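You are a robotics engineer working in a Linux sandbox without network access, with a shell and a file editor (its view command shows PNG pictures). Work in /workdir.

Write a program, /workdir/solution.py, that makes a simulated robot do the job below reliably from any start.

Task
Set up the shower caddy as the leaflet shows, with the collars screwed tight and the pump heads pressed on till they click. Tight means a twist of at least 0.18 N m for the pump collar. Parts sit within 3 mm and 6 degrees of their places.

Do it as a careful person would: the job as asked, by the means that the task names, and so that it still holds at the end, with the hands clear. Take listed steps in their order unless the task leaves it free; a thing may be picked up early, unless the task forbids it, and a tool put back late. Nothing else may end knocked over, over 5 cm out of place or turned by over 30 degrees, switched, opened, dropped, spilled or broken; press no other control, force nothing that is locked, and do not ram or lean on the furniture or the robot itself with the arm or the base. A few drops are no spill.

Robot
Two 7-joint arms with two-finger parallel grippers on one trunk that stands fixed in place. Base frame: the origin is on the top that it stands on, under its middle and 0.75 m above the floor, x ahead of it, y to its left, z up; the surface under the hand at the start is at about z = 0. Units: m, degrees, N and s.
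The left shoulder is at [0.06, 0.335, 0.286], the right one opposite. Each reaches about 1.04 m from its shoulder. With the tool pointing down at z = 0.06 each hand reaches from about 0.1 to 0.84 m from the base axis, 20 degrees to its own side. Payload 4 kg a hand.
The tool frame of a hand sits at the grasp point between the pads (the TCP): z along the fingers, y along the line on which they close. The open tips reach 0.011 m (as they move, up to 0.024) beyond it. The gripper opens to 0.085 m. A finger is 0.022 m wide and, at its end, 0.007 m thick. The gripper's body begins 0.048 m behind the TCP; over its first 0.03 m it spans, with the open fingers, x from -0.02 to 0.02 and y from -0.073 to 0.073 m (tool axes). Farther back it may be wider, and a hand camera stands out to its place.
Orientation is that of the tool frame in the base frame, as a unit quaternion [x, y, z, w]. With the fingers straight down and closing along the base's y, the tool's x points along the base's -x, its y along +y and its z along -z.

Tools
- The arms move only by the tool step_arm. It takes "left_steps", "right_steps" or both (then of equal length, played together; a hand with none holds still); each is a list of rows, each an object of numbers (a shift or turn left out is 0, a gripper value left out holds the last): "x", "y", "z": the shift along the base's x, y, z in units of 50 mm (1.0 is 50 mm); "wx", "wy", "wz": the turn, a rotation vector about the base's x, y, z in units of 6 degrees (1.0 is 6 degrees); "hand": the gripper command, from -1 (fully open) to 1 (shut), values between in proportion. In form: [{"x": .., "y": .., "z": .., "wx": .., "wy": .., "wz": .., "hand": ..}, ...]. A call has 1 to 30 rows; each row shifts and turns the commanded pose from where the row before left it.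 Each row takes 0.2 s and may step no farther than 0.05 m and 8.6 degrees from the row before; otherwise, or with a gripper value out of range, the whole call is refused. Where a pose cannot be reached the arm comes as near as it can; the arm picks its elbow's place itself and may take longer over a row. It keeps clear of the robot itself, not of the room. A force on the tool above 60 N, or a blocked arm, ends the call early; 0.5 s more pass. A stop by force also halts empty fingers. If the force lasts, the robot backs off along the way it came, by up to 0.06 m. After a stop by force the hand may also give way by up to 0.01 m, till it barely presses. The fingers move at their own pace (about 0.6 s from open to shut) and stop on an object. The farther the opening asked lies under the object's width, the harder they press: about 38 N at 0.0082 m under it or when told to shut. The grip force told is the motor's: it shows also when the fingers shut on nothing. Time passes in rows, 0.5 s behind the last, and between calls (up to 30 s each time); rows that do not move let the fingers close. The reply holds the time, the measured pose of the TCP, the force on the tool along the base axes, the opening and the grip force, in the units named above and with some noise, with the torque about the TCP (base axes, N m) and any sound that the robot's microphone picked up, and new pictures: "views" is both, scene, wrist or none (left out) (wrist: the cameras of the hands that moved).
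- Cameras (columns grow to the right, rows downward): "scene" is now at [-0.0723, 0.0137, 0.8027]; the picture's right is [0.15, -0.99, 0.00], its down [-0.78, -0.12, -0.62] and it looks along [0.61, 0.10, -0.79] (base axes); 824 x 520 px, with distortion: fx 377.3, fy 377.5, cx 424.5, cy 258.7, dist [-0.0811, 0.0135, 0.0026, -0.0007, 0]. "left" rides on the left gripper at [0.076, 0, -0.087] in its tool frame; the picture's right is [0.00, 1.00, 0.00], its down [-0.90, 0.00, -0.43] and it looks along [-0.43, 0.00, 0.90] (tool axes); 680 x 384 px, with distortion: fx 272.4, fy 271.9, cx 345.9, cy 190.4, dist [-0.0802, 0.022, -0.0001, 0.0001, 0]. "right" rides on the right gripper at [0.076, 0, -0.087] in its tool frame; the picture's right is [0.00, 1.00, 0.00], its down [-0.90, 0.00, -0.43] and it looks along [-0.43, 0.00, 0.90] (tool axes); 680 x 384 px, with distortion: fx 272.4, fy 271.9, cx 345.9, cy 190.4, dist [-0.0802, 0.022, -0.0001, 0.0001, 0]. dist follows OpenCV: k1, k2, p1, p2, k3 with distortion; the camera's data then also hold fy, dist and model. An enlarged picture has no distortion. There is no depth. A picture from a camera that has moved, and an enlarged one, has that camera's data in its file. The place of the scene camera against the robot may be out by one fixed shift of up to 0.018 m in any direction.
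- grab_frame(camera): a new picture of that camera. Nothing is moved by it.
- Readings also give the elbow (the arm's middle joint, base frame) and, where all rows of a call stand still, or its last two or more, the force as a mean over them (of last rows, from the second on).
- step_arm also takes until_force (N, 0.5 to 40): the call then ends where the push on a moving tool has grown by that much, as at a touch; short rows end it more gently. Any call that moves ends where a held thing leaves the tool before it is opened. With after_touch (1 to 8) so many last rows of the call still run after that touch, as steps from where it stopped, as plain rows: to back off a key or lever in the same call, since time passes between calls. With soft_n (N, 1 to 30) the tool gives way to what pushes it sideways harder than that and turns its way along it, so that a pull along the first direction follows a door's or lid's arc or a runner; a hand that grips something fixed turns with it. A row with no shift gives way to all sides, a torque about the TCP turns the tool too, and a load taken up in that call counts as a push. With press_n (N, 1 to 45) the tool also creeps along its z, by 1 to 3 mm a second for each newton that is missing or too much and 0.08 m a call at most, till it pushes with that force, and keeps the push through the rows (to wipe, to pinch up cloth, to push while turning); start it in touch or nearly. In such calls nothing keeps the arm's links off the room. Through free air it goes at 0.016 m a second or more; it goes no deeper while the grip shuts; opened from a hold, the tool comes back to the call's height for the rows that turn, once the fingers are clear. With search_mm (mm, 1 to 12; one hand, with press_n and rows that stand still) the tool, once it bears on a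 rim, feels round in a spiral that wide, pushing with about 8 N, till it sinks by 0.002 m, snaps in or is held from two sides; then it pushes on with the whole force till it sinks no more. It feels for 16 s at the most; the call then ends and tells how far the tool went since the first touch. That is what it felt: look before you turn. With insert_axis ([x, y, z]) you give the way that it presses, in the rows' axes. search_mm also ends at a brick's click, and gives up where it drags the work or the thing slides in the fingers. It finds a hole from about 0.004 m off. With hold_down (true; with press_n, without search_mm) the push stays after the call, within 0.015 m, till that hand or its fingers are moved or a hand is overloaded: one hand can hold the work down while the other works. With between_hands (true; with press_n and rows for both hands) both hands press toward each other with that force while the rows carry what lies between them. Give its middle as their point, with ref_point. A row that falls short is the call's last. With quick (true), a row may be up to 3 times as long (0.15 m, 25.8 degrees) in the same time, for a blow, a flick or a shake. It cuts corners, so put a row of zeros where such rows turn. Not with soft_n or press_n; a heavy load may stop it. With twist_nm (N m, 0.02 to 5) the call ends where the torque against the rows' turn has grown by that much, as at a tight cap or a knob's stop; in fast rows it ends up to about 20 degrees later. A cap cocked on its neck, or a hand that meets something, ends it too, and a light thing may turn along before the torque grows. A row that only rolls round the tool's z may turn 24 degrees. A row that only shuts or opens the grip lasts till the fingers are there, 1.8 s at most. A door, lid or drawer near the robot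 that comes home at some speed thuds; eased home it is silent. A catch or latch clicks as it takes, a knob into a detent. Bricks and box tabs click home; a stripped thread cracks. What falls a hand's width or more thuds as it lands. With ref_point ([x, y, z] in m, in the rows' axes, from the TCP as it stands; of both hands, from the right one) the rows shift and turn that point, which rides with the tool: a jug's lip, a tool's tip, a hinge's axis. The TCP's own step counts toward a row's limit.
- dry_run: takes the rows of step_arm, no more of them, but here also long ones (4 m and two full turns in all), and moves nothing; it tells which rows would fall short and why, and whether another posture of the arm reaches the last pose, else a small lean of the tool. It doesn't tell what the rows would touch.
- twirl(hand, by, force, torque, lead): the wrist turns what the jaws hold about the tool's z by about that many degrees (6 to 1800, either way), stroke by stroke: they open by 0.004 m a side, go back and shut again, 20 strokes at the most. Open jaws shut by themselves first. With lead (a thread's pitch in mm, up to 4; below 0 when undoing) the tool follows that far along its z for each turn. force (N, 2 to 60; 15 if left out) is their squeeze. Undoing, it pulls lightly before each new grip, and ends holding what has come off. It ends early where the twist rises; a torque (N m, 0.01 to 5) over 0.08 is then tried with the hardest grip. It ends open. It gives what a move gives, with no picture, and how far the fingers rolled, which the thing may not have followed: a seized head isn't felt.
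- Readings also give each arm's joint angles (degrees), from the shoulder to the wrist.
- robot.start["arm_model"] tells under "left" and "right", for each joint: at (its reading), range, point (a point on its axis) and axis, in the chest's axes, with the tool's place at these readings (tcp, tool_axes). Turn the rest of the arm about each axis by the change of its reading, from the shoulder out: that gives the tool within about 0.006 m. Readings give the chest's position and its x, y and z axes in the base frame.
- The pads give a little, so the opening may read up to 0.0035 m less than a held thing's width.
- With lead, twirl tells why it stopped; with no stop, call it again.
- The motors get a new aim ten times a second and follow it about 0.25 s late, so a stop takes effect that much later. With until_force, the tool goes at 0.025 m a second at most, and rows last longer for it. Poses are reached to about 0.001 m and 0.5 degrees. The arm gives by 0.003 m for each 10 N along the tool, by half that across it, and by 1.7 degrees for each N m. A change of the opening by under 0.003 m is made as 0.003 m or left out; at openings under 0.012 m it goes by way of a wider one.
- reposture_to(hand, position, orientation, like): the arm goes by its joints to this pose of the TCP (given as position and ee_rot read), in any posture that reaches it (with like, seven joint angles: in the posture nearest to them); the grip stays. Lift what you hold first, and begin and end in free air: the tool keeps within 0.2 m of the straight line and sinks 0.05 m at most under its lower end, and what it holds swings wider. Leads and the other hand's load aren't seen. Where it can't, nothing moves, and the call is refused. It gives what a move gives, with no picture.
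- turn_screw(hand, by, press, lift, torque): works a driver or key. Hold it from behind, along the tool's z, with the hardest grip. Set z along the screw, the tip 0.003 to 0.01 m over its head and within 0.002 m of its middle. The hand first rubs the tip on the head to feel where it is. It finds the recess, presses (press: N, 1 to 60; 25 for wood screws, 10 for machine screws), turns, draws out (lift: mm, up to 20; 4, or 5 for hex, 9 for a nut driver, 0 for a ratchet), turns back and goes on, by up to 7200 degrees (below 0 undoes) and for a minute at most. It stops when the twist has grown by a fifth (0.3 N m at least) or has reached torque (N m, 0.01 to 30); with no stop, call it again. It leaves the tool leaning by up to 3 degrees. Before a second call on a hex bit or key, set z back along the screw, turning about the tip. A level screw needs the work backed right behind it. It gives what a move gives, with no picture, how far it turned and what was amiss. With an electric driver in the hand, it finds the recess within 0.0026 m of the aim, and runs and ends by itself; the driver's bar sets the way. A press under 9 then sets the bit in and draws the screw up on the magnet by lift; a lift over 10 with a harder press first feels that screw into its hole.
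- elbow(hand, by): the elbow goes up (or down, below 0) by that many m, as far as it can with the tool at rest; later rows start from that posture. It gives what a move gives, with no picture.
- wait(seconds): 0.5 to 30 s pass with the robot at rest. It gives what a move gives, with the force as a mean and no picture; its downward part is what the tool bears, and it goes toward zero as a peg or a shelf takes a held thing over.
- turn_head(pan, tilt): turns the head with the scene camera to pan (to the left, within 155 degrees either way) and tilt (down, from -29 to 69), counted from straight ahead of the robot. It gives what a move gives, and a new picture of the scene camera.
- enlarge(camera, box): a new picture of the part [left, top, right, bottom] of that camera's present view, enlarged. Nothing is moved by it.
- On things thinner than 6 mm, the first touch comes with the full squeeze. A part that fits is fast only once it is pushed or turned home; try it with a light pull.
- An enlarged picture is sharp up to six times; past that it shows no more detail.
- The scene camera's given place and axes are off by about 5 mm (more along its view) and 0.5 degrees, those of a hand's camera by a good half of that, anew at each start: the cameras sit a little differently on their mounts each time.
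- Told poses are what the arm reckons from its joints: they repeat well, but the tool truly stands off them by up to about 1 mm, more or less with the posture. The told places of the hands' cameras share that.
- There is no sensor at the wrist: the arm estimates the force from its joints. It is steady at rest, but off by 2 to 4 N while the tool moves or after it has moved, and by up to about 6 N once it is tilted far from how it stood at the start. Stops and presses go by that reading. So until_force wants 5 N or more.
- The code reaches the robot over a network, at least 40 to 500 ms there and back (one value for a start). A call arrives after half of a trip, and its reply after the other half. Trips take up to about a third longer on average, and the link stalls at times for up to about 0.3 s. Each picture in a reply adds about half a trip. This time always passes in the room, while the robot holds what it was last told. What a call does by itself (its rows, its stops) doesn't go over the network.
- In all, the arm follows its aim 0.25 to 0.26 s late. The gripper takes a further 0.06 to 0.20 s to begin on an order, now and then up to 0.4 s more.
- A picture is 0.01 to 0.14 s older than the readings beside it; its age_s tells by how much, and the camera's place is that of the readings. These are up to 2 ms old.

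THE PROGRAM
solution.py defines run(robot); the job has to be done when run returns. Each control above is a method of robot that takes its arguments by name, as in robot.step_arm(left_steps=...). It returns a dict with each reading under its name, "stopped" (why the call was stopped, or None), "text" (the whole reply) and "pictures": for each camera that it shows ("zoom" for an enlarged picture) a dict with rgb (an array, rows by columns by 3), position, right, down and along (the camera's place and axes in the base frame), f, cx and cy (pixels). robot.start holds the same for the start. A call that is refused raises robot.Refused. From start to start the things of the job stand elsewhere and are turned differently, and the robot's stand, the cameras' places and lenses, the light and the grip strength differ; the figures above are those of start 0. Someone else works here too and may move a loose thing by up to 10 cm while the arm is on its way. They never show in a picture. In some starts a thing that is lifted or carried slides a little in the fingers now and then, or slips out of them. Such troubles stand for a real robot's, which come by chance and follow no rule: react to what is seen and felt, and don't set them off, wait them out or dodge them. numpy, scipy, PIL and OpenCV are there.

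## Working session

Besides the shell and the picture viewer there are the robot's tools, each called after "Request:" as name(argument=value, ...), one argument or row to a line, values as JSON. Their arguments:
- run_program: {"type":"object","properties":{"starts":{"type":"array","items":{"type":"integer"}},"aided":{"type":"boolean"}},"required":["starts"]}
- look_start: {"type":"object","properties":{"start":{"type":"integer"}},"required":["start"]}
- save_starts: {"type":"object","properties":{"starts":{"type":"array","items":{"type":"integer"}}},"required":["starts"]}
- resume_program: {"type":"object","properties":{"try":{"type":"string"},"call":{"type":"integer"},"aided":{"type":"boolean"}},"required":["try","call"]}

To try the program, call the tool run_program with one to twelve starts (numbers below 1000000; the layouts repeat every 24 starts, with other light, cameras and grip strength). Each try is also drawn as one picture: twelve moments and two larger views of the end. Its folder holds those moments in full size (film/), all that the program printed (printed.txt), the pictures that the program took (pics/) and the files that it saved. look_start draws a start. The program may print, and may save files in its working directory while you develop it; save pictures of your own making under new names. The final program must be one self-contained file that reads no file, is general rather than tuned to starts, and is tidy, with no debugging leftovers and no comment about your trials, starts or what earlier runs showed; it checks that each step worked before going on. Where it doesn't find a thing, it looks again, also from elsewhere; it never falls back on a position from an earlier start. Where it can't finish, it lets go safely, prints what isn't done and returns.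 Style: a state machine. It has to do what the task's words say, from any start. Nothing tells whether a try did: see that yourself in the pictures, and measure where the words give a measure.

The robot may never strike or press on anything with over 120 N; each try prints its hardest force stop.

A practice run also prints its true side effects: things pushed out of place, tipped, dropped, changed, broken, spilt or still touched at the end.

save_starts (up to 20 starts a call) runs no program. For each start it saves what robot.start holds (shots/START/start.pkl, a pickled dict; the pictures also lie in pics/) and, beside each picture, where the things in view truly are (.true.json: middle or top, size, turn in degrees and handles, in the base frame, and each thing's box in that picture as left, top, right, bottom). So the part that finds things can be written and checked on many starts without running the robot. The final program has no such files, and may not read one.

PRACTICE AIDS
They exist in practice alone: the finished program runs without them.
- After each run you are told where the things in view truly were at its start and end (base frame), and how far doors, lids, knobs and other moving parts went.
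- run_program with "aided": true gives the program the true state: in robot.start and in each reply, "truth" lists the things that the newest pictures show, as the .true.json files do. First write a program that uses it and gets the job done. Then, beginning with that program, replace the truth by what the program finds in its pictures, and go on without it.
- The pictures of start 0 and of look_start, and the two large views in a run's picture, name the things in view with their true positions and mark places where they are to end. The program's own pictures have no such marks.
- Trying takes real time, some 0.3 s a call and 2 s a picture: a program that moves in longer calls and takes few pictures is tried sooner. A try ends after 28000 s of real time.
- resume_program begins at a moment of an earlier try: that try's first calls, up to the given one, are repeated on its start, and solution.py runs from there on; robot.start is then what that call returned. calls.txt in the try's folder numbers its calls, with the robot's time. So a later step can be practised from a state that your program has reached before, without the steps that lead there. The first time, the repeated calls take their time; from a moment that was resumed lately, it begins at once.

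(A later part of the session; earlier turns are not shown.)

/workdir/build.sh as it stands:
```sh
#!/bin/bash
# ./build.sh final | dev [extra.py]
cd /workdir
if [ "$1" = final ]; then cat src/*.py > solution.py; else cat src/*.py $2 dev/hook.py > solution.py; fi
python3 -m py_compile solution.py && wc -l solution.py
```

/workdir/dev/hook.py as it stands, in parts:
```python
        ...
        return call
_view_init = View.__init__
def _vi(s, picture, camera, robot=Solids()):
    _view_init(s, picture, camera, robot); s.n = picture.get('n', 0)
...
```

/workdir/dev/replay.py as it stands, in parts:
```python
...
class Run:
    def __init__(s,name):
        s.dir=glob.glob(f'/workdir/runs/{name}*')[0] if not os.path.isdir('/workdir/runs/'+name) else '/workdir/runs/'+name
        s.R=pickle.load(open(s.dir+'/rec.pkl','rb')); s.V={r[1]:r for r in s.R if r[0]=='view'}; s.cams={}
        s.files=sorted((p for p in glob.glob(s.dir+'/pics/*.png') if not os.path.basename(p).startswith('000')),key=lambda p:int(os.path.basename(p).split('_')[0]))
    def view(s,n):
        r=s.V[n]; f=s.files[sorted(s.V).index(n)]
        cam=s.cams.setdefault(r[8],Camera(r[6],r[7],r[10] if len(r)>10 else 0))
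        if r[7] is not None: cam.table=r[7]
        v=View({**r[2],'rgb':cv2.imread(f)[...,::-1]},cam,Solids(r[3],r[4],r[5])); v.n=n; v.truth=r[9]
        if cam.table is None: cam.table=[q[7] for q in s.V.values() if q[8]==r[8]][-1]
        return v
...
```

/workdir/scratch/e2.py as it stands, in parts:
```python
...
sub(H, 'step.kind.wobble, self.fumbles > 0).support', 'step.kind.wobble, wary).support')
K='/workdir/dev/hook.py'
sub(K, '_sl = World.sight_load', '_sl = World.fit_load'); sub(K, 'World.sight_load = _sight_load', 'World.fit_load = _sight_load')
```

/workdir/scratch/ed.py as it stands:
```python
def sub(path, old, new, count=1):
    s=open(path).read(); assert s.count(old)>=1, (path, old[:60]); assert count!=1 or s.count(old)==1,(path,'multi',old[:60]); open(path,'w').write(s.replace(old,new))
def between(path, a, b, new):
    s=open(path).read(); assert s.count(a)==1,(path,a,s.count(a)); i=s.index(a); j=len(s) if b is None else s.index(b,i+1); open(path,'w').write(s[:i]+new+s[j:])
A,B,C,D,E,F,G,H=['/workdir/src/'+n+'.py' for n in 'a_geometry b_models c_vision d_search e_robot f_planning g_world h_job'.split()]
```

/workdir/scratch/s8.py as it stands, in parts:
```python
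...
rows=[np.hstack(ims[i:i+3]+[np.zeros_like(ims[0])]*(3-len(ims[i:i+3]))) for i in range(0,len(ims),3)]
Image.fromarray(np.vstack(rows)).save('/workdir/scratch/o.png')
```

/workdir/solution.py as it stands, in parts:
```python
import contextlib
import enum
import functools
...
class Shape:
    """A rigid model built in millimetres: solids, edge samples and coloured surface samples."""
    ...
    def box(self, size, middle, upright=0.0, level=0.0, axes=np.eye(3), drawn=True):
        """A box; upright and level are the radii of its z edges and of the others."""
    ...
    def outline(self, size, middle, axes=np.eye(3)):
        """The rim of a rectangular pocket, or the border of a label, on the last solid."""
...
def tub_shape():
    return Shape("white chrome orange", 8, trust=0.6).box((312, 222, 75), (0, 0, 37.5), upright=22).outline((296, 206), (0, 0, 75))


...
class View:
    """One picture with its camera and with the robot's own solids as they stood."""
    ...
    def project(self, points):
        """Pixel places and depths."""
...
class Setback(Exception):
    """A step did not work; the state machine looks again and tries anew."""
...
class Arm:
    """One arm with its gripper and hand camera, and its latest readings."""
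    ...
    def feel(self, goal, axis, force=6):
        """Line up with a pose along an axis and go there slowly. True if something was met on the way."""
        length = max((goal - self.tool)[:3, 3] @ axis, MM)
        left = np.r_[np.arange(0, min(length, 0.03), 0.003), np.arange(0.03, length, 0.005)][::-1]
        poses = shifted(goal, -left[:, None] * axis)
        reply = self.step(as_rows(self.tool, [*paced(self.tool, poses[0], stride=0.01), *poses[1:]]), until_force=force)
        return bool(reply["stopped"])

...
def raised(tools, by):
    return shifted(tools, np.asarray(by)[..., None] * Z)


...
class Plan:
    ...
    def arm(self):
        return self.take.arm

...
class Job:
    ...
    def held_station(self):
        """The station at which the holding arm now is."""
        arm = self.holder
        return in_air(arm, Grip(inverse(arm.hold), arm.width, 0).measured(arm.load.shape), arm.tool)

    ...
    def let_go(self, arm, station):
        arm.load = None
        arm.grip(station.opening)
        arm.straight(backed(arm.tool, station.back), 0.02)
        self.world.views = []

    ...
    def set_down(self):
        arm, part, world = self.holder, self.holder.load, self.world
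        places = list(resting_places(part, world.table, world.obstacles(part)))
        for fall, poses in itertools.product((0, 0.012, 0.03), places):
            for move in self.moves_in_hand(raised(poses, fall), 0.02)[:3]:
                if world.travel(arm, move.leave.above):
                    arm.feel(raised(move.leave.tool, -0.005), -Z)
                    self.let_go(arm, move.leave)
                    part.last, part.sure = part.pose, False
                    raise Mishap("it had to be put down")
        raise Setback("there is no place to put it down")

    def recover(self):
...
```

```bash
cd /workdir; sed -n 183,290p src/a_geometry.py; sed -n 136,285p src/c_vision.py
```

```text
    @property
    def upset(self):
        """The turn that puts it on its head in the same place."""
        return frame(self.middle, turn(X, 180)) @ frame(-self.middle)

    def cloud(self):
        return surface_points(self.solids, np.full(len(self.solids), 0.008))[0]

    def add_edge(self, points, tangent, first, second, radius=0.0):
        rows = np.zeros((len(points), 14))
        rows[:, :3], rows[:, 3:6], rows[:, 6:9], rows[:, 9:12] = points * MM, tangent, first, second
        rows[:, 12:] = radius * MM, len(self.solids) - 1
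        self.edges = np.vstack([self.edges, rows])

    def add_skin(self, points, normal, area):
        rows = np.zeros((len(points), 7))
        rows[:, :3], rows[:, 3:6], rows[:, 6] = points * MM, normal, area
        self.skin = np.vstack([self.skin, rows])

    def box(self, size, middle, upright=0.0, level=0.0, axes=np.eye(3), drawn=True):
        """A box; upright and level are the radii of its z edges and of the others."""
        half, middle = np.array(size) / 2, np.array(middle, float)
        self.solids += Solids(frame(middle * MM, axes), half * MM, [False])
        corners = np.array(list(itertools.product((-1, 1), repeat=3)))[:, None] * (half - level * (1 - np.eye(3)))
        self.hull = np.vstack([self.hull, (np.unique(corners.reshape(-1, 3), axis=0) @ axes.T + middle) * MM])
        for i in range(3 if drawn else 0):
            j, k = (i + 1) % 3, (i + 2) % 3
            radius, trim = (upright, level) if i == 2 else (level, upright)
            run = spaced(trim - half[i], half[i] - trim, self.step)[:, None] * axes[:, i]
            for a, b in itertools.product((-1, 1), repeat=2):
                core = middle + a * (half[j] - radius) * axes[:, j] + b * (half[k] - radius) * axes[:, k]
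                self.add_edge(core + run, axes[:, i], a * axes[:, j], b * axes[:, k], radius)
            cells = np.array(list(itertools.product(*(spaced(-half[n], half[n], 2.5 * self.step) for n in (j, k)))))
            for a in (-1, 1):
                face = middle + a * half[i] * axes[:, i] + cells @ axes[:, [j, k]].T
                self.add_skin(face, a * axes[:, i], 4 * half[j] * half[k] / len(cells))
        return self

    def outline(self, size, middle, axes=np.eye(3)):
        """The rim of a rectangular pocket, or the border of a label, on the last solid."""
        half = np.array(size) / 2
        for i, a in itertools.product((0, 1), (-1, 1)):
            run = spaced(-half[i], half[i], self.step)[:, None] * axes[:, i]
            points = np.array(middle) + a * half[1 - i] * axes[:, 1 - i] + run
            self.add_edge(points, axes[:, i], axes[:, 2], axes[:, 2])
        local = np.abs((self.skin[:, :3] / MM - middle) @ axes)
        self.skin = self.skin[~(local < np.r_[half, 0.1]).all(1)]
        return self

    def circle(self, radius, middle, up, axes=np.eye(3), sunk=False):
        angles = spaced(0, 2 * np.pi, min(self.step / radius, 0.4))
        rim = np.c_[np.cos(angles), np.sin(angles)] @ axes[:, :2].T
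        face = up * axes[:, 2]
        self.add_edge(middle + radius * rim, np.cross(axes[:, 2], rim), face if sunk else rim, face)

    def cylinder(self, diameter, low, high, base=(0, 0, 0), axes=np.eye(3), rims=(-1, 1), drawn=True):
        radius, axis, base = diameter / 2, axes[:, 2], np.array(base, float)
        self.solids += Solids(frame((base + (low + high) / 2 * axis) * MM, axes),
                              np.array([radius, radius, (high - low) / 2]) * MM, [True])
        ring = spin(frame(rotation=axes), turn(Z, np.arange(0, 360, 30.0))[:, :, 0])
        for up, level in ((-1, low), (1, high)):
            self.hull = np.vstack([self.hull, (base + level * axis + radius * ring) * MM])
            if drawn and up in rims:
                self.circle(radius, base + level * axis, up, axes)
                self.add_skin(base + level * axis + 0.7 * radius * ring, up * axis, np.pi * radius ** 2 / 12)
        if drawn:
            for side in (-1, 1):
                self.add_edge(base + spaced(low, high, self.step)[:, None] * axis, side * axis, 0, 0, radius)
            levels = spaced(low, high, 2.5 * self.step)
            for level in levels:
                self.add_skin(base + level * axis + radius * ring, ring,
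                              np.pi * diameter * (high - low) / 12 / len(levels))
        return self

    def bore(self, diameter, level, up):
        """The mouth of a hole along z in the last solid."""
        self.circle(diameter / 2, level * Z, up, sunk=True)
        return self

    def lettering(self, length, depth, levels):
        """Lines of print along x on the faces at y = +-depth."""
        for side, level in itertools.product((-1, 1), levels):
            points = spaced(-length / 2, length / 2, 1)[:, None] * X + (0, side * depth, level)
            self.marks = np.vstack([self.marks, np.c_[points * MM, np.tile(side * Y, (len(points), 1))]])
        return self

    def contour(self, pose, eye):
        """Edge points, tangents and outward normals as seen from eye, and which of them face it."""
        edges = self.edges
        core, along = apply(pose, edges[:, :3]), spin(pose, edges[:, 3:6])
        first, second, radius = spin(pose, edges[:, 6:9]), spin(pose, edges[:, 9:12]), edges[:, 12]
        ray = core - eye
        across = np.cross(along, ray)
        out = unit(across)
        out *= np.where((out * (first + second)).sum(-1) < 0, -1, 1)[..., None]
        sees = [(normal * ray).sum(-1) + radius <= 0 for normal in (first, second)]
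        barrel = ~edges[:, 6:9].any(1)
        border = (sees[0] != sees[1]) | barrel
        swell = 1 / np.sqrt(np.maximum(1 - (radius / np.maximum(norm(across), 1e-6)) ** 2, 0.5))
        point = core + radius[:, None] * np.where(border[..., None], out * swell[..., None], unit(first + second))
        facing = (border | sees[0] & (radius < 1.6 * MM)) & (norm(across) > 0.2 * norm(ray))
        return point, along, out, facing
@dataclass
class Match:
    """Model edge points of one view with the picture's edges across them."""
    points: np.ndarray
    normals: np.ndarray
    offsets: np.ndarray  # candidate places along each normal
    strengths: np.ndarray
    grain: np.ndarray  # how coarse the picture is at each point
    rows: np.ndarray

    def nearest(self, moved, width):
        """Offset and support of the most plausible edge, once the points have moved so far."""
        width = np.hypot(width, 0.6 * self.grain)[:, None]
        support = self.strengths * np.exp(-0.5 * ((self.offsets - moved[:, None]) / width) ** 2)
        best = support.argmax(1)[:, None]
        return np.take_along_axis(self.offsets, best, 1)[:, 0], np.take_along_axis(support, best, 1)[:, 0]


def match_edges(view, shape, pose, others, reach):
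    """Search the picture across each visible model edge, up to reach to either side."""
    eye = view.eye
    point, along, out, facing = shape.contour(pose, eye)
    pixel, depth = view.project(point)
    rows = np.flatnonzero(facing & view.contains(pixel, 4))
    if len(rows):
        own = shape.solids.moved(pose).grown(-0.3 * MM).entries(eye, point[rows]) < 1
        own[shape.edges[rows, 13].astype(int), np.arange(len(rows))] = False
        hiders = others + view.robot
        hiders = hiders.near(np.vstack([eye, point[rows]]), 0)
        rows = rows[~own.any(0) & ~hiders.hide(eye, point[rows])]
    if len(rows) < 4:
        return None
    point, out, pixel = point[rows], out[rows], pixel[rows]
    tangent = unit(view.project(point + 1e-4 * along[rows])[0] - pixel)
    normal = tangent[:, ::-1] * (1, -1)
    scale = ((view.project(point + 1e-4 * out)[0] - pixel) * normal).sum(1) / 1e-4
    normal, scale = normal * np.sign(scale)[:, None], np.abs(scale)
    span = max(reach * np.median(scale), 3.0)
    blur = 0.8 if span < 10 else 1.5 if span < 24 else 2.6
    steps = np.linspace(-span, span, 2 * int(np.ceil(span / (0.6 * blur))) + 1)
    places = pixel[:, None] + steps[:, None] * normal[:, None]
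    gx, gy = (sample(image, places) for image in view.slopes(blur))
    crossing = norm(gx * normal[:, :1, None] + gy * normal[:, 1:, None])
    response = crossing - norm(gx * tangent[:, :1, None] + gy * tangent[:, 1:, None])
    before, here, after = crossing[:, :-2], crossing[:, 1:-1], crossing[:, 2:]
    peak = (here >= before) & (here > after)
    fine = np.where(peak, (before - after) / np.minimum(2 * (before - 2 * here + after), -1e-9), 0)
    height = np.clip(response[:, 1:-1] - 0.02, 0, None) * peak
    strengths = height / (height + 0.06) * (0.5 + 0.5 * height / (height.max(1, keepdims=True) + 1e-6))
    offsets = (steps[1:-1] + fine * (steps[1] - steps[0])) / scale[:, None]
    return Match(point, out, offsets, strengths, np.hypot(1 / scale, view.camera.slop), rows)


def levers(match, origin):
    """How a twist about origin moves the matched points along their normals."""
    return np.c_[match.normals, np.cross(match.points - origin, match.normals)]


def weights(match, support):
    return support / (np.hypot(0.5 * match.grain, 0.25 * MM) ** 2 * 4)


def refine(shape, pose, views, others, doubt, reaches=(6, 3, 1.5), axes=None):
    """Align the model's edges with all views. doubt: deviations (mm, degrees) in the given axes or the pose's."""
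    axes = np.kron(np.eye(2), pose[:3, :3] if axes is None else axes)
    prior = axes @ np.diag(np.r_[np.array(doubt[:3]) * MM, np.radians(doubt[3:])] ** -2) @ axes.T
    anchor, matches = pose, []
    for reach in np.array(reaches) * MM:
        matches = [m for m in (match_edges(v, shape, pose, others, reach) for v in views) if m]
        arms = [levers(m, pose[:3, 3]) for m in matches]
        twist, pull = np.zeros(6), prior @ difference(anchor, pose)
        for width in reach * np.array([0.6, 0.45, 0.3, 0.2, 0.2]):
            stiffness, force = prior.copy(), pull.copy()
            for match, arm in zip(matches, arms):
                offset, support = match.nearest(arm @ twist, width)
                weighted = arm.T * weights(match, support)
                stiffness += weighted @ arm
                force += weighted @ offset
            twist = np.linalg.solve(stiffness, force)
        pose = nudged(pose, twist)
    return pose


def edge_support(shape, pose, views, others, width=0.6):
    """Mean support of the visible model edges, and how many views' worth of them there are."""
    matches = [m for m in (match_edges(v, shape, pose, others, 3 * width * MM) for v in views) if m]
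    support = np.concatenate([[]] + [m.nearest(np.zeros(len(m.rows)), width * MM)[1] for m in matches])
    return support.sum() / (len(support) + 5), len(support) / (0.4 * len(shape.edges))


def mark_support(shape, pose, view, others):
    """How much the picture varies at each of the shape's marks that shows."""
    points, normals = apply(pose, shape.marks[:, :3]), spin(pose, shape.marks[:, 3:])
    pixels, _ = view.project(points)
    shown = view.contains(pixels, 4) & (angle_between(normals, view.eye - points) < 72)
    shown &= ~(others + view.robot).hide(view.eye, points)
    if not shown.any():
        return []
    tangent = view.project(points + MM * pose[:3, 0])[0][shown] - pixels[shown]
    gx, gy = (sample(image, pixels[None, shown])[0] for image in view.slopes(1.5 if norm(tangent).mean() > 4 else 0.8))
    height = norm(gx * unit(tangent)[:, :1] + gy * unit(tangent)[:, 1:])
    return height ** 2 / (height ** 2 + 0.07 ** 2)


def upset_odds(shape, pose, views, others):
    """By how many edge points and marks the pictures favour the thing's being the other way up."""
    def evidence(pose):
        matches = filter(None, (match_edges(view, shape, pose, others, 2.5 * MM) for view in views))
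        supports = [match.nearest(np.zeros(len(match.rows)), 0.8 * MM)[1] for match in matches]
        return (np.concatenate([[], *supports, *(mark_support(shape, pose, view, others) for view in views)]) - 0.35).sum()
    return evidence(pose @ shape.upset) - evidence(pose)


def calibrate(things, views, others, reaches=(8, 5, 3, 2, 1.5, 1.5)):
    """Fit the cameras' mounts together with (shape, pose) things that lie flat on the table."""
    cameras = list({id(view.camera): view.camera for view in views}.values())
    mounts, poses = [camera.mount for camera in cameras], [pose for _, pose in things]
    count = 6 * (len(poses) + len(mounts))
    flat = np.r_[1, 1, 0.1 * MM, np.radians([0.03, 0.03, 90])]
    loose = [np.repeat([camera.play, np.radians(0.5)], 3) for camera in cameras]
    prior = np.concatenate([flat] * len(poses) + loose) ** -2
    for reach in np.array(reaches) * MM:
        state = np.concatenate([difference(pose, start) for pose, (_, start) in zip(poses, things)]
                               + [difference(mount, np.eye(4)) for mount in mounts])
        terms = []
        for view, (i, (shape, _)) in itertools.product(views, enumerate(things)):
            match = match_edges(view, shape, poses[i], others, reach)
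            if match:
                arm = np.zeros((len(match.rows), count))
                j = len(poses) + [id(m) for m in mounts].index(id(view.camera.mount))
                arm[:, 6 * i:6 * i + 6] = levers(match, poses[i][:3, 3])
                arm[:, 6 * j:6 * j + 6] = -levers(match, view.eye) @ np.kron(np.eye(2), view.told[:3, :3])
                terms.append((match, arm))
        step = np.zeros(count)
        for width in reach * np.array([0.6, 0.45, 0.3, 0.2, 0.2]):
            stiffness, force = np.diag(prior), -prior * state
            for match, arm in terms:
                offset, support = match.nearest(arm @ step, width)
                weighted = arm.T * weights(match, support) * 0.05
                stiffness += weighted @ arm
                force += weighted @ offset
            step = np.linalg.solve(stiffness, force)
        poses = [nudged(pose, twist) for pose, twist in zip(poses, step.reshape(-1, 6))]
        for mount, twist in zip(mounts, step.reshape(-1, 6)[len(poses):]):
            mount[:] = nudged(mount, twist)
    return poses
```

```bash
cd /workdir; grep -A12 "Traceback" runs/0[23]*/log.txt | grep "Error" | cut -c1-160 | sort | uniq -c; grep -n "\.force\|\.moment" src/*.py; grep -h "END real" runs/03[014]*/log.txt | awk '{print $2,$5,$7,$9}' | tr '\n' ';'
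```

```text
src/e_robot.py:47:        self.force, self.moment = value["ft_force"], value["moment"]
1311s] 2177 99 448;1826s] 2679 152 484;1232s] 2093 109 406;1414s] 2433 92 437;1309s] 2200 99 415;1144s] 2066 247 406;1394s] 2362 130 453;1387s] 2045 118 449;1194s] 1891 159 400;1508s] 2279 120 393;1131s] 1740 100 395;1271s] 2008 130 409;1356s] 1999 93 391;1251s] 1936 100 368;1198s] 2065 104 406;1182s] 2024 117 395;1130s] 2000 101 395;2124s] 2960 274 566;1142s] 1838 98 383;1454s] 2202 415 488;1317s] 1968 388 476;
```

```bash
cd /workdir/scratch; python3 - <<'E'
from ed import *
sub(A,'import contextlib\n','''"""Set up the shower caddy as its leaflet shows.

Things are found by fitting simple models of them to the pictures, and every move is planned round what was found.
The job itself is the state machine at the end of this file (State, Job, run).
"""
import contextlib
''')
sub(E,'''        self.force, self.moment = value["ft_force"], value["moment"]
''','')
sub(C,'    pixel, depth = view.project(point)\n','    pixel, _ = view.project(point)\n')
sub(B,'''    return Shape("white chrome orange", 8, trust=0.6).box((312, 222, 75), (0, 0, 37.5), upright=22).outline((296, 206), (0, 0, 75))
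''','''    shape = Shape("white chrome orange", 8, trust=0.6).box((312, 222, 75), (0, 0, 37.5), upright=22)
    return shape.outline((296, 206), (0, 0, 75))
''')
sub(H,'''        raise Setback("there is no place to put it down")
''','''        if self.given_up:  # it goes down where it is, till it rests on something
            arm.feel(raised(arm.tool, -arm.tool[2, 3]), -Z)
            self.let_go(arm, self.held_station())
        raise Setback("there is no free place to put it down")
''')
sub('/workdir/dev/hook.py','_view_init = View.__init__\n','''_rd = Arm.read
def _read(s, reply):
    _rd(s, reply); s.force, s.moment = np.array(reply[s.name + '_ft_force']), np.array(reply[s.name + '_moment'])
Arm.read = _read
_view_init = View.__init__
''')
E
cd ..; ./build.sh final; python3 dev/unused.py; grep -n "print(" solution.py; grep -n "#" solution.py | grep -i "run \|start \|trial\|tried\|earlier\|test" ; cd scratch && python3 -c "import runpy; runpy.run_path('../solution.py')" && echo ok; cp ../solution.py ../scratch/final_v1.py
```

```text
2885 solution.py
unused: []
long []
2417:        print(f"{self.step.kind.name}: {setback}")
2885:    print("not done: " + ", ".join(undone) if undone else "the caddy is set up")
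1453:TIGHTEST = 0.6  # the least share of the room that each part of the hand should have
2345:    guide: "Step" = None  # the earlier step whose part it has to meet
ok
```

Request:
run_program(
  starts=[106,107,108,109,110,111,112],
)

```text
start 106: the program ran to its end; ended at 1363 s after 530 calls; force stops 0; side effects: none; picture: runs/037_start106/film.png
truly, at the start (base frame, m): shower caddy middle [0.507, -0.035, 0.015], turned -169.0 degrees; refill bottle middle [0.701, -0.303, 0.068], turned 132.0 degrees; pump tube middle [0.29, 0.071, 0.084], turned 135.0 degrees; name plate middle [0.707, -0.197, 0.021], turned 132.0 degrees; refill bottle middle [0.651, -0.247, 0.068], turned 132.0 degrees; pump tube middle [0.237, 0.124, 0.084], turned 135.0 degrees; name plate middle [0.807, -0.309, 0.021], turned 132.0 degrees; refill bottle middle [0.751, -0.359, 0.068], turned 132.0 degrees; pump tube middle [0.184, 0.177, 0.084], turned 135.0 degrees; name plate middle [0.757, -0.253, 0.021], turned 132.0 degrees; drip dish middle [0.874, -0.279, 0.023], turned -82.0 degrees; soap grid middle [0.821, -0.19, 0.02], turned 132.0 degrees; olive soap middle [0.771, -0.134, 0.023], turned 132.0 degrees; hand brush middle [0.301, 0.331, 0.054], turned -72.0 degrees; pump collar middle [0.44, 0.215, 0.019], turned -110.0 degrees; pump head middle [0.386, 0.166, 0.032], turned 135.0 degrees
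truly, at the end (base frame, m): shower caddy middle [0.508, -0.037, 0.015], turned -169.0 degrees; refill bottle middle [0.636, -0.028, 0.064], turned -168.0 degrees; pump tube middle [0.636, -0.028, 0.086], turned 105.0 degrees; name plate middle [0.626, 0.022, 0.035], turned 11.0 degrees; refill bottle middle [0.563, -0.041, 0.064], turned 101.0 degrees; pump tube middle [0.563, -0.041, 0.086], turned 86.0 degrees; name plate middle [0.552, 0.008, 0.035], turned 11.0 degrees; refill bottle middle [0.489, -0.055, 0.064], turned 102.0 degrees; pump tube middle [0.489, -0.056, 0.086], turned 58.0 degrees; name plate middle [0.479, -0.005, 0.035], turned 11.0 degrees; drip dish middle [0.382, -0.06, 0.033], turned 11.0 degrees; soap grid middle [0.383, -0.059, 0.045], turned -169.0 degrees; olive soap middle [0.383, -0.06, 0.063], turned -169.0 degrees; hand brush middle [0.439, -0.065, 0.052], turned -169.0 degrees; pump collar middle [0.636, -0.028, 0.115], turned -114.0 degrees; pump head middle [0.634, -0.017, 0.155], turned -169.0 degrees
collar: it is not where it was
soap: it is off the middle
the caddy is set up

start 107: the program ran to its end; ended at 1352 s after 482 calls; force stops 0; side effects: none; picture: runs/037_start107/film.png
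truly, at the start (base frame, m): shower caddy middle [0.512, -0.026, 0.015], turned 137.0 degrees; refill bottle middle [0.373, -0.367, 0.068], turned 60.0 degrees; pump tube middle [0.405, 0.195, 0.084], turned 90.0 degrees; name plate middle [0.48, -0.295, 0.021], turned 90.0 degrees; refill bottle middle [0.384, -0.278, 0.068], turned -102.0 degrees; pump tube middle [0.405, 0.27, 0.084], turned 90.0 degrees; name plate middle [0.48, -0.445, 0.021], turned 90.0 degrees; refill bottle middle [0.339, -0.443, 0.061], turned -85.0 degrees; pump tube middle [0.405, 0.345, 0.084], turned 90.0 degrees; name plate middle [0.48, -0.37, 0.021], turned 90.0 degrees; drip dish middle [0.565, -0.471, 0.023], turned -31.0 degrees; soap grid middle [0.57, -0.365, 0.02], turned 90.0 degrees; olive soap middle [0.609, -0.267, 0.023], turned -20.0 degrees; hand brush middle [0.486, 0.35, 0.054], turned 112.0 degrees; pump collar middle [0.461, 0.183, 0.019], turned 71.0 degrees; pump head middle [0.54, 0.195, 0.032], turned 90.0 degrees
truly, at the end (base frame, m): shower caddy middle [0.51, -0.028, 0.015], turned 136.0 degrees; refill bottle middle [0.592, -0.127, 0.064], turned 136.0 degrees; pump tube middle [0.593, -0.126, 0.086], turned 47.0 degrees; name plate middle [0.627, -0.09, 0.035], turned 136.0 degrees; refill bottle middle [0.538, -0.075, 0.064], turned -133.0 degrees; pump tube middle [0.538, -0.074, 0.086], turned 64.0 degrees; name plate middle [0.573, -0.038, 0.035], turned 136.0 degrees; refill bottle middle [0.484, -0.023, 0.064], turned 47.0 degrees; pump tube middle [0.484, -0.023, 0.086], turned 50.0 degrees; name plate middle [0.52, 0.013, 0.035], turned 136.0 degrees; drip dish middle [0.418, 0.062, 0.033], turned -44.0 degrees; soap grid middle [0.418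, 0.062, 0.045], turned 137.0 degrees; olive soap middle [0.418, 0.061, 0.063], turned -44.0 degrees; hand brush middle [0.447, 0.012, 0.052], turned -41.0 degrees; pump collar middle [0.538, -0.075, 0.115], turned -66.0 degrees; pump head middle [0.6, -0.119, 0.155], turned 136.0 degrees
the caddy is set up

start 108: the program ran to its end; ended at 1287 s after 501 calls; force stops 0; side effects: none; picture: runs/037_start108/film.png
truly, at the start (base frame, m): shower caddy middle [0.484, -0.081, 0.015], turned 164.0 degrees; refill bottle middle [0.292, -0.386, 0.025], turned 30.0 degrees; pump tube middle [0.407, 0.189, 0.084], turned 90.0 degrees; name plate middle [0.482, -0.292, 0.021], turned 93.0 degrees; refill bottle middle [0.393, -0.185, 0.025], turned -75.0 degrees; pump tube middle [0.407, 0.264, 0.084], turned 90.0 degrees; name plate middle [0.491, -0.441, 0.021], turned 93.0 degrees; refill bottle middle [0.493, -0.538, 0.025], turned -43.0 degrees; pump tube middle [0.407, 0.339, 0.084], turned 90.0 degrees; name plate middle [0.487, -0.367, 0.021], turned 93.0 degrees; drip dish middle [0.559, -0.465, 0.023], turned -16.0 degrees; soap grid middle [0.576, -0.356, 0.02], turned 93.0 degrees; olive soap middle [0.545, -0.258, 0.023], turned 116.0 degrees; hand brush middle [0.601, 0.298, 0.054], turned 32.0 degrees; pump collar middle [0.472, 0.189, 0.019], turned 90.0 degrees; pump head middle [0.542, 0.188, 0.032], turned 90.0 degrees
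truly, at the end (base frame, m): shower caddy middle [0.484, -0.081, 0.015], turned 164.0 degrees; refill bottle middle [0.603, -0.13, 0.064], turned -106.0 degrees; pump tube middle [0.604, -0.131, 0.086], turned 45.0 degrees; name plate middle [0.616, -0.081, 0.035], turned -16.0 degrees; refill bottle middle [0.531, -0.109, 0.064], turned -15.0 degrees; pump tube middle [0.531, -0.109, 0.086], turned 63.0 degrees; name plate middle [0.544, -0.06, 0.035], turned 164.0 degrees; refill bottle middle [0.459, -0.089, 0.064], turned -105.0 degrees; pump tube middle [0.459, -0.089, 0.086], turned 49.0 degrees; name plate middle [0.472, -0.04, 0.035], turned 164.0 degrees; drip dish middle [0.361, -0.046, 0.033], turned -16.0 degrees; soap grid middle [0.362, -0.045, 0.045], turned 165.0 degrees; olive soap middle [0.361, -0.045, 0.063], turned 165.0 degrees; hand brush middle [0.41, -0.075, 0.052], turned 166.0 degrees; pump collar middle [0.459, -0.089, 0.115], turned 112.0 degrees; pump head middle [0.607, -0.121, 0.155], turned 162.0 degrees
the caddy is set up

start 109: the program ran to its end; ended at 1430 s after 514 calls; force stops 0; side effects: none; picture: runs/037_start109/film.png
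truly, at the start (base frame, m): shower caddy middle [0.49, -0.151, 0.015], turned 2.0 degrees; refill bottle middle [0.4, -0.358, 0.068], turned 88.0 degrees; pump tube middle [0.439, 0.192, 0.084], turned 97.0 degrees; name plate middle [0.478, -0.286, 0.021], turned 88.0 degrees; refill bottle middle [0.393, -0.281, 0.068], turned -17.0 degrees; pump tube middle [0.431, 0.266, 0.084], turned 97.0 degrees; name plate middle [0.472, -0.436, 0.021], turned 88.0 degrees; refill bottle middle [0.397, -0.433, 0.068], turned 88.0 degrees; pump tube middle [0.422, 0.34, 0.084], turned 97.0 degrees; name plate middle [0.475, -0.361, 0.021], turned 88.0 degrees; drip dish middle [0.56, -0.491, 0.021], turned -164.0 degrees; soap grid middle [0.565, -0.36, 0.02], turned 88.0 degrees; olive soap middle [0.644, -0.262, 0.021], turned -65.0 degrees; hand brush middle [0.501, 0.283, 0.054], turned -68.0 degrees; pump collar middle [0.505, 0.219, 0.019], turned -151.0 degrees; pump head middle [0.574, 0.208, 0.032], turned 97.0 degrees
truly, at the end (base frame, m): shower caddy middle [0.491, -0.152, 0.015], turned 2.0 degrees; refill bottle middle [0.363, -0.141, 0.064], turned -178.0 degrees; pump tube middle [0.362, -0.141, 0.086], turned 80.0 degrees; name plate middle [0.365, -0.192, 0.035], turned 2.0 degrees; refill bottle middle [0.438, -0.139, 0.064], turned 2.0 degrees; pump tube middle [0.438, -0.139, 0.086], turned 75.0 degrees; name plate middle [0.439, -0.19, 0.035], turned 1.0 degrees; refill bottle middle [0.512, -0.136, 0.064], turned 93.0 degrees; pump tube middle [0.512, -0.136, 0.086], turned 45.0 degrees; name plate middle [0.514, -0.188, 0.035], turned 2.0 degrees; drip dish middle [0.619, -0.148, 0.033], turned 2.0 degrees; soap grid middle [0.619, -0.148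, 0.045], turned -178.0 degrees; olive soap middle [0.619, -0.147, 0.063], turned 2.0 degrees; hand brush middle [0.563, -0.134, 0.052], turned -1.0 degrees; pump collar middle [0.438, -0.139, 0.115], turned -112.0 degrees; pump head middle [0.438, -0.15, 0.155], turned 1.0 degrees
the caddy is set up

start 110: the program ran to its end; ended at 1428 s after 529 calls; force stops 0; side effects: none; picture: runs/037_start110/film.png
truly, at the start (base frame, m): shower caddy middle [0.519, -0.041, 0.015], turned -73.0 degrees; refill bottle middle [0.689, -0.329, 0.068], turned 135.0 degrees; pump tube middle [0.295, 0.073, 0.084], turned 135.0 degrees; name plate middle [0.689, -0.223, 0.021], turned 135.0 degrees; refill bottle middle [0.545, -0.305, 0.055], turned 131.0 degrees; pump tube middle [0.242, 0.126, 0.084], turned 135.0 degrees; name plate middle [0.795, -0.329, 0.021], turned 135.0 degrees; refill bottle middle [0.702, -0.436, 0.06], turned -135.0 degrees; pump tube middle [0.189, 0.179, 0.084], turned 135.0 degrees; name plate middle [0.742, -0.276, 0.021], turned 135.0 degrees; drip dish middle [0.896, -0.261, 0.023], turned -89.0 degrees; soap grid middle [0.803, -0.209, 0.02], turned 135.0 degrees; olive soap middle [0.718, -0.166, 0.023], turned 111.0 degrees; hand brush middle [0.3, 0.17, 0.054], turned -101.0 degrees; pump collar middle [0.464, 0.227, 0.019], turned -83.0 degrees; pump head middle [0.391, 0.17, 0.032], turned 135.0 degrees
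truly, at the end (base frame, m): shower caddy middle [0.519, -0.041, 0.015], turned -73.0 degrees; refill bottle middle [0.496, 0.086, 0.064], turned -162.0 degrees; pump tube middle [0.496, 0.085, 0.086], turned 122.0 degrees; name plate middle [0.447, 0.071, 0.035], turned 107.0 degrees; refill bottle middle [0.518, 0.014, 0.064], turned 18.0 degrees; pump tube middle [0.518, 0.014, 0.086], turned 108.0 degrees; name plate middle [0.469, -0.001, 0.035], turned 107.0 degrees; refill bottle middle [0.54, -0.058, 0.064], turned -73.0 degrees; pump tube middle [0.54, -0.058, 0.086], turned 65.0 degrees; name plate middle [0.491, -0.073, 0.035], turned 107.0 degrees; drip dish middle [0.557, -0.163, 0.033], turned -73.0 degrees; soap grid middle [0.558, -0.163, 0.045], turned 107.0 degrees; olive soap middle [0.557, -0.164, 0.063], turned 107.0 degrees; hand brush middle [0.554, -0.106, 0.052], turned 109.0 degrees; pump collar middle [0.496, 0.086, 0.115], turned -81.0 degrees; pump head middle [0.486, 0.082, 0.156], turned -73.0 degrees
dish: the right arm was stopped: stopped in row 6 (right hand): the held thing left the tool; the commanded pose is now the measured one
soap: it is off the middle
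the caddy is set up

start 111: the program ran to its end; ended at 1417 s after 589 calls; force stops 0; side effects: none; picture: runs/037_start111/film.png
truly, at the start (base frame, m): shower caddy middle [0.581, -0.08, 0.015], turned 58.0 degrees; refill bottle middle [0.688, -0.356, 0.068], turned -79.0 degrees; pump tube middle [0.29, 0.071, 0.084], turned 135.0 degrees; name plate middle [0.689, -0.223, 0.021], turned 135.0 degrees; refill bottle middle [0.597, -0.27, 0.068], turned -46.0 degrees; pump tube middle [0.237, 0.124, 0.084], turned 135.0 degrees; name plate middle [0.795, -0.329, 0.021], turned 135.0 degrees; refill bottle middle [0.842, -0.436, 0.025], turned -87.0 degrees; pump tube middle [0.184, 0.177, 0.084], turned 135.0 degrees; name plate middle [0.742, -0.276, 0.021], turned 135.0 degrees; drip dish middle [0.926, -0.252, 0.023], turned 52.0 degrees; soap grid middle [0.841, -0.162, 0.02], turned 179.0 degrees; olive soap middle [0.745, -0.101, 0.021], turned 113.0 degrees; hand brush middle [0.205, 0.044, 0.044], turned 34.0 degrees; pump collar middle [0.44, 0.243, 0.019], turned -30.0 degrees; pump head middle [0.386, 0.166, 0.032], turned 135.0 degrees
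truly, at the end (base frame, m): shower caddy middle [0.581, -0.08, 0.015], turned 58.0 degrees; refill bottle middle [0.501, -0.18, 0.064], turned -31.0 degrees; pump tube middle [0.501, -0.181, 0.086], turned 134.0 degrees; name plate middle [0.544, -0.207, 0.035], turned -122.0 degrees; refill bottle middle [0.541, -0.117, 0.064], turned -32.0 degrees; pump tube middle [0.54, -0.117, 0.086], turned 153.0 degrees; name plate middle [0.583, -0.144, 0.035], turned -122.0 degrees; refill bottle middle [0.58, -0.053, 0.064], turned 58.0 degrees; pump tube middle [0.58, -0.053, 0.086], turned 56.0 degrees; name plate middle [0.623, -0.081, 0.035], turned -122.0 degrees; drip dish middle [0.648, 0.029, 0.033], turned 58.0 degrees; soap grid middle [0.648, 0.029, 0.045], turned -122.0 degrees; olive soap middle [0.648, 0.029, 0.063], turned 58.0 degrees; hand brush middle [0.607, -0.01, 0.052], turned 58.0 degrees; pump collar middle [0.501, -0.18, 0.115], turned -86.0 degrees; pump head middle [0.509, -0.187, 0.155], turned 58.0 degrees
tube: the left arm was stopped: stopped in row 7 (left hand): the held thing left the tool; the commanded pose is now the measured one
grid: there is no way to it from where the arms stood
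grid: it is not where it was
grid: there is no way to it from where the arms stood
grid: the right arm was stopped: stopped in row 4 (right hand): the held thing left the tool; the commanded pose is now the measured one
the caddy is set up

start 112: the program ran to its end; ended at 1222 s after 510 calls; force stops 0; side effects: none; picture: runs/037_start112/film.png
truly, at the start (base frame, m): shower caddy middle [0.555, -0.035, 0.015], turned -80.0 degrees; refill bottle middle [0.405, -0.37, 0.068], turned 90.0 degrees; pump tube middle [0.405, 0.195, 0.084], turned 90.0 degrees; name plate middle [0.48, -0.295, 0.021], turned 90.0 degrees; refill bottle middle [0.383, -0.257, 0.068], turned 114.0 degrees; pump tube middle [0.405, 0.27, 0.084], turned 90.0 degrees; name plate middle [0.48, -0.445, 0.021], turned 90.0 degrees; refill bottle middle [0.343, -0.446, 0.063], turned -125.0 degrees; pump tube middle [0.405, 0.345, 0.084], turned 90.0 degrees; name plate middle [0.48, -0.37, 0.021], turned 90.0 degrees; drip dish middle [0.629, -0.475, 0.023], turned 74.0 degrees; soap grid middle [0.57, -0.365, 0.02], turned 90.0 degrees; olive soap middle [0.57, -0.29, 0.023], turned 90.0 degrees; hand brush middle [0.602, 0.341, 0.054], turned 132.0 degrees; pump collar middle [0.598, 0.218, 0.019], turned 96.0 degrees; pump head middle [0.54, 0.195, 0.032], turned 90.0 degrees
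truly, at the end (base frame, m): shower caddy middle [0.555, -0.035, 0.015], turned -80.0 degrees; refill bottle middle [0.548, 0.093, 0.064], turned 100.0 degrees; pump tube middle [0.547, 0.092, 0.086], turned 73.0 degrees; name plate middle [0.497, 0.085, 0.035], turned 100.0 degrees; refill bottle middle [0.56, 0.019, 0.064], turned -169.0 degrees; pump tube middle [0.56, 0.019, 0.086], turned 70.0 degrees; name plate middle [0.51, 0.011, 0.035], turned -80.0 degrees; refill bottle middle [0.574, -0.054, 0.064], turned 11.0 degrees; pump tube middle [0.574, -0.054, 0.086], turned 56.0 degrees; name plate middle [0.524, -0.063, 0.035], turned -80.0 degrees; drip dish middle [0.579, -0.161, 0.033], turned 101.0 degrees; soap grid middle [0.579, -0.161, 0.045], turned 100.0 degrees; olive soap middle [0.578, -0.162, 0.063], turned 100.0 degrees; hand brush middle [0.583, -0.105, 0.052], turned 100.0 degrees; pump collar middle [0.548, 0.093, 0.115], turned 156.0 degrees; pump head middle [0.564, -0.056, 0.155], turned -80.0 degrees
orange plate: there is no way to it from where the arms stood
soap: it is off the middle
the caddy is set up
```

```bash
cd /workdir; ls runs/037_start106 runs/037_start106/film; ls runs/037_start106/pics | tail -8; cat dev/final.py
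```

```text
runs/037_start106:
calls.txt
film
film.png
pics
printed.txt
solution.py

runs/037_start106/film:
00_0s.png
01_39s.png
02_78s.png
03_160s.png
04_211s.png
05_298s.png
06_371s.png
07_553s.png
08_752s.png
09_1053s.png
10_1229s.png
11_1363s.png
568_zoom.json
568_zoom.png
571_zoom.json
571_zoom.png
573_zoom.json
573_zoom.png
577_zoom.json
577_zoom.png
"""final.py RUN... : true offsets of the parts from their seats at the end (caddy frame, mm)"""
import sys, glob, pickle, numpy as np
for pat in sys.argv[1:]:
  for d in sorted(glob.glob(f'/workdir/runs/{pat}*'), key=lambda d: (d.split('_start')[0], int(d.split('start')[-1]))):
    try: R = pickle.load(open(d + '/rec.pkl', 'rb'))
    except Exception as e: continue
    T = [r[9] for r in R if r[0] == 'view' and len(r) > 9 and r[9]]
    if not T: continue
    last = {}
    for t in T[-6:]:
        for x in t: last[x['name']] = x
    c = last.get('shower caddy')
    if not c: continue
    a = np.radians(c['yaw']); Rm = np.array([[np.cos(a), np.sin(a)], [-np.sin(a), np.cos(a)]])
    def loc(n): return Rm @ (np.array(last[n]['centre'][:2]) - c['centre'][:2]) * 1000 - (128, 0) if n in last else np.full(2, np.nan)
    s, g, di = loc('olive soap'), loc('soap grid'), loc('drip dish')
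    if not np.linalg.norm(s) < 20: continue
    print(d.split('/')[-1], 'dish', di.round(1), 'grid', g.round(1), 'soap', s.round(1), 'soap-grid', (s - g).round(1), round(np.linalg.norm(s - g), 1), 'base', (Rm.T @ (s - g)).round(0), 'yaw', (last['olive soap']['yaw'] - c['yaw'] + 90) % 180 - 90)
```

View /workdir/runs/037_start110/film.png

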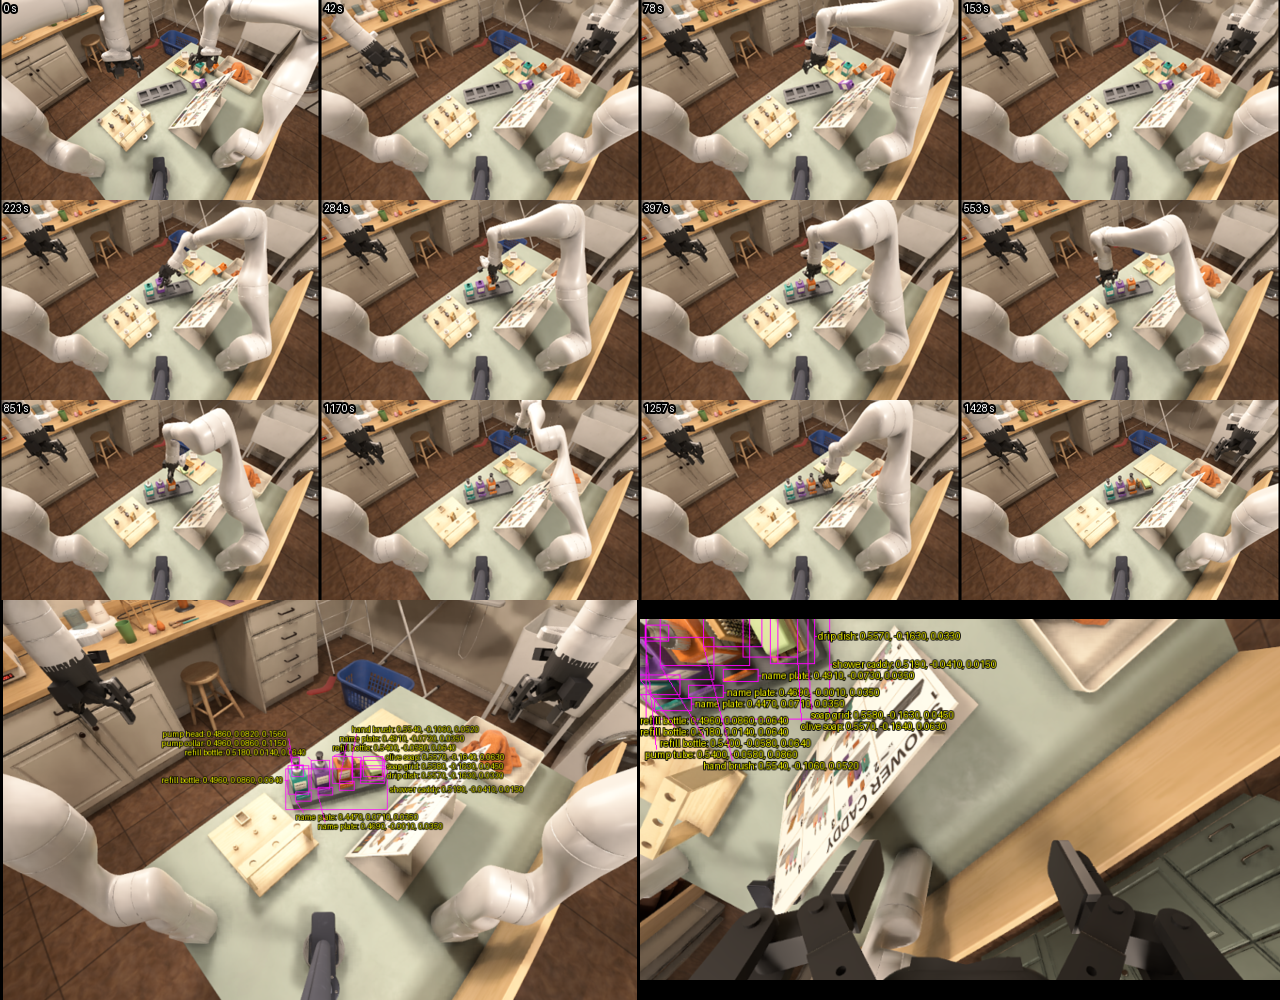

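```bash
cd /workdir; cat > dev/ends.py <<'E'
"""ends.py RUN [k]: sheet of the last k pictures of each start -> scratch/o.png"""
import sys,glob,cv2,numpy as np,os
k=int(sys.argv[2]) if len(sys.argv)>2 else 2
tiles=[]
for d in sorted(glob.glob(f'/workdir/runs/{sys.argv[1]}_*'),key=lambda d:int(d.split('start')[-1])):
    fs=sorted(glob.glob(d+'/pics/*.png'),key=lambda p:int(os.path.basename(p).split('_')[0]))[-k:]
    for f in fs:
        im=cv2.imread(f); s=min(440/im.shape[1],300/im.shape[0]); im=cv2.resize(im,None,fx=s,fy=s,interpolation=cv2.INTER_AREA)
        t=np.zeros((300,440,3),np.uint8); t[:im.shape[0],:im.shape[1]]=im
        cv2.putText(t,d.split('start')[-1],(4,20),0,0.7,(0,255,255),2); tiles.append(t)
while len(tiles)%4: tiles.append(tiles[0]*0)
cv2.imwrite('/workdir/scratch/o.png',np.vstack([np.hstack(tiles[i:i+4]) for i in range(0,len(tiles),4)]))
E
python3 dev/ends.py 037; cat runs/037_start106/pics/577_zoom.json | head -c 600; cat dev/base.py
```

```text
{"position": [0.3583, -0.1657, 0.3543], "right": [-0.8795, 0.3895, -0.2733], "down": [0.1729, 0.7968, 0.579], "along": [0.4433, 0.462, -0.7681], "f": 319.2, "cx": 343.1, "cy": 237.0, "age_s": 0.04}import glob as _g
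for _f in sorted(_g.glob('/workdir/src/[a-h]*.py'))+['/workdir/dev/tools.py']:
    exec(compile(open(_f).read(),_f,'exec'))
```

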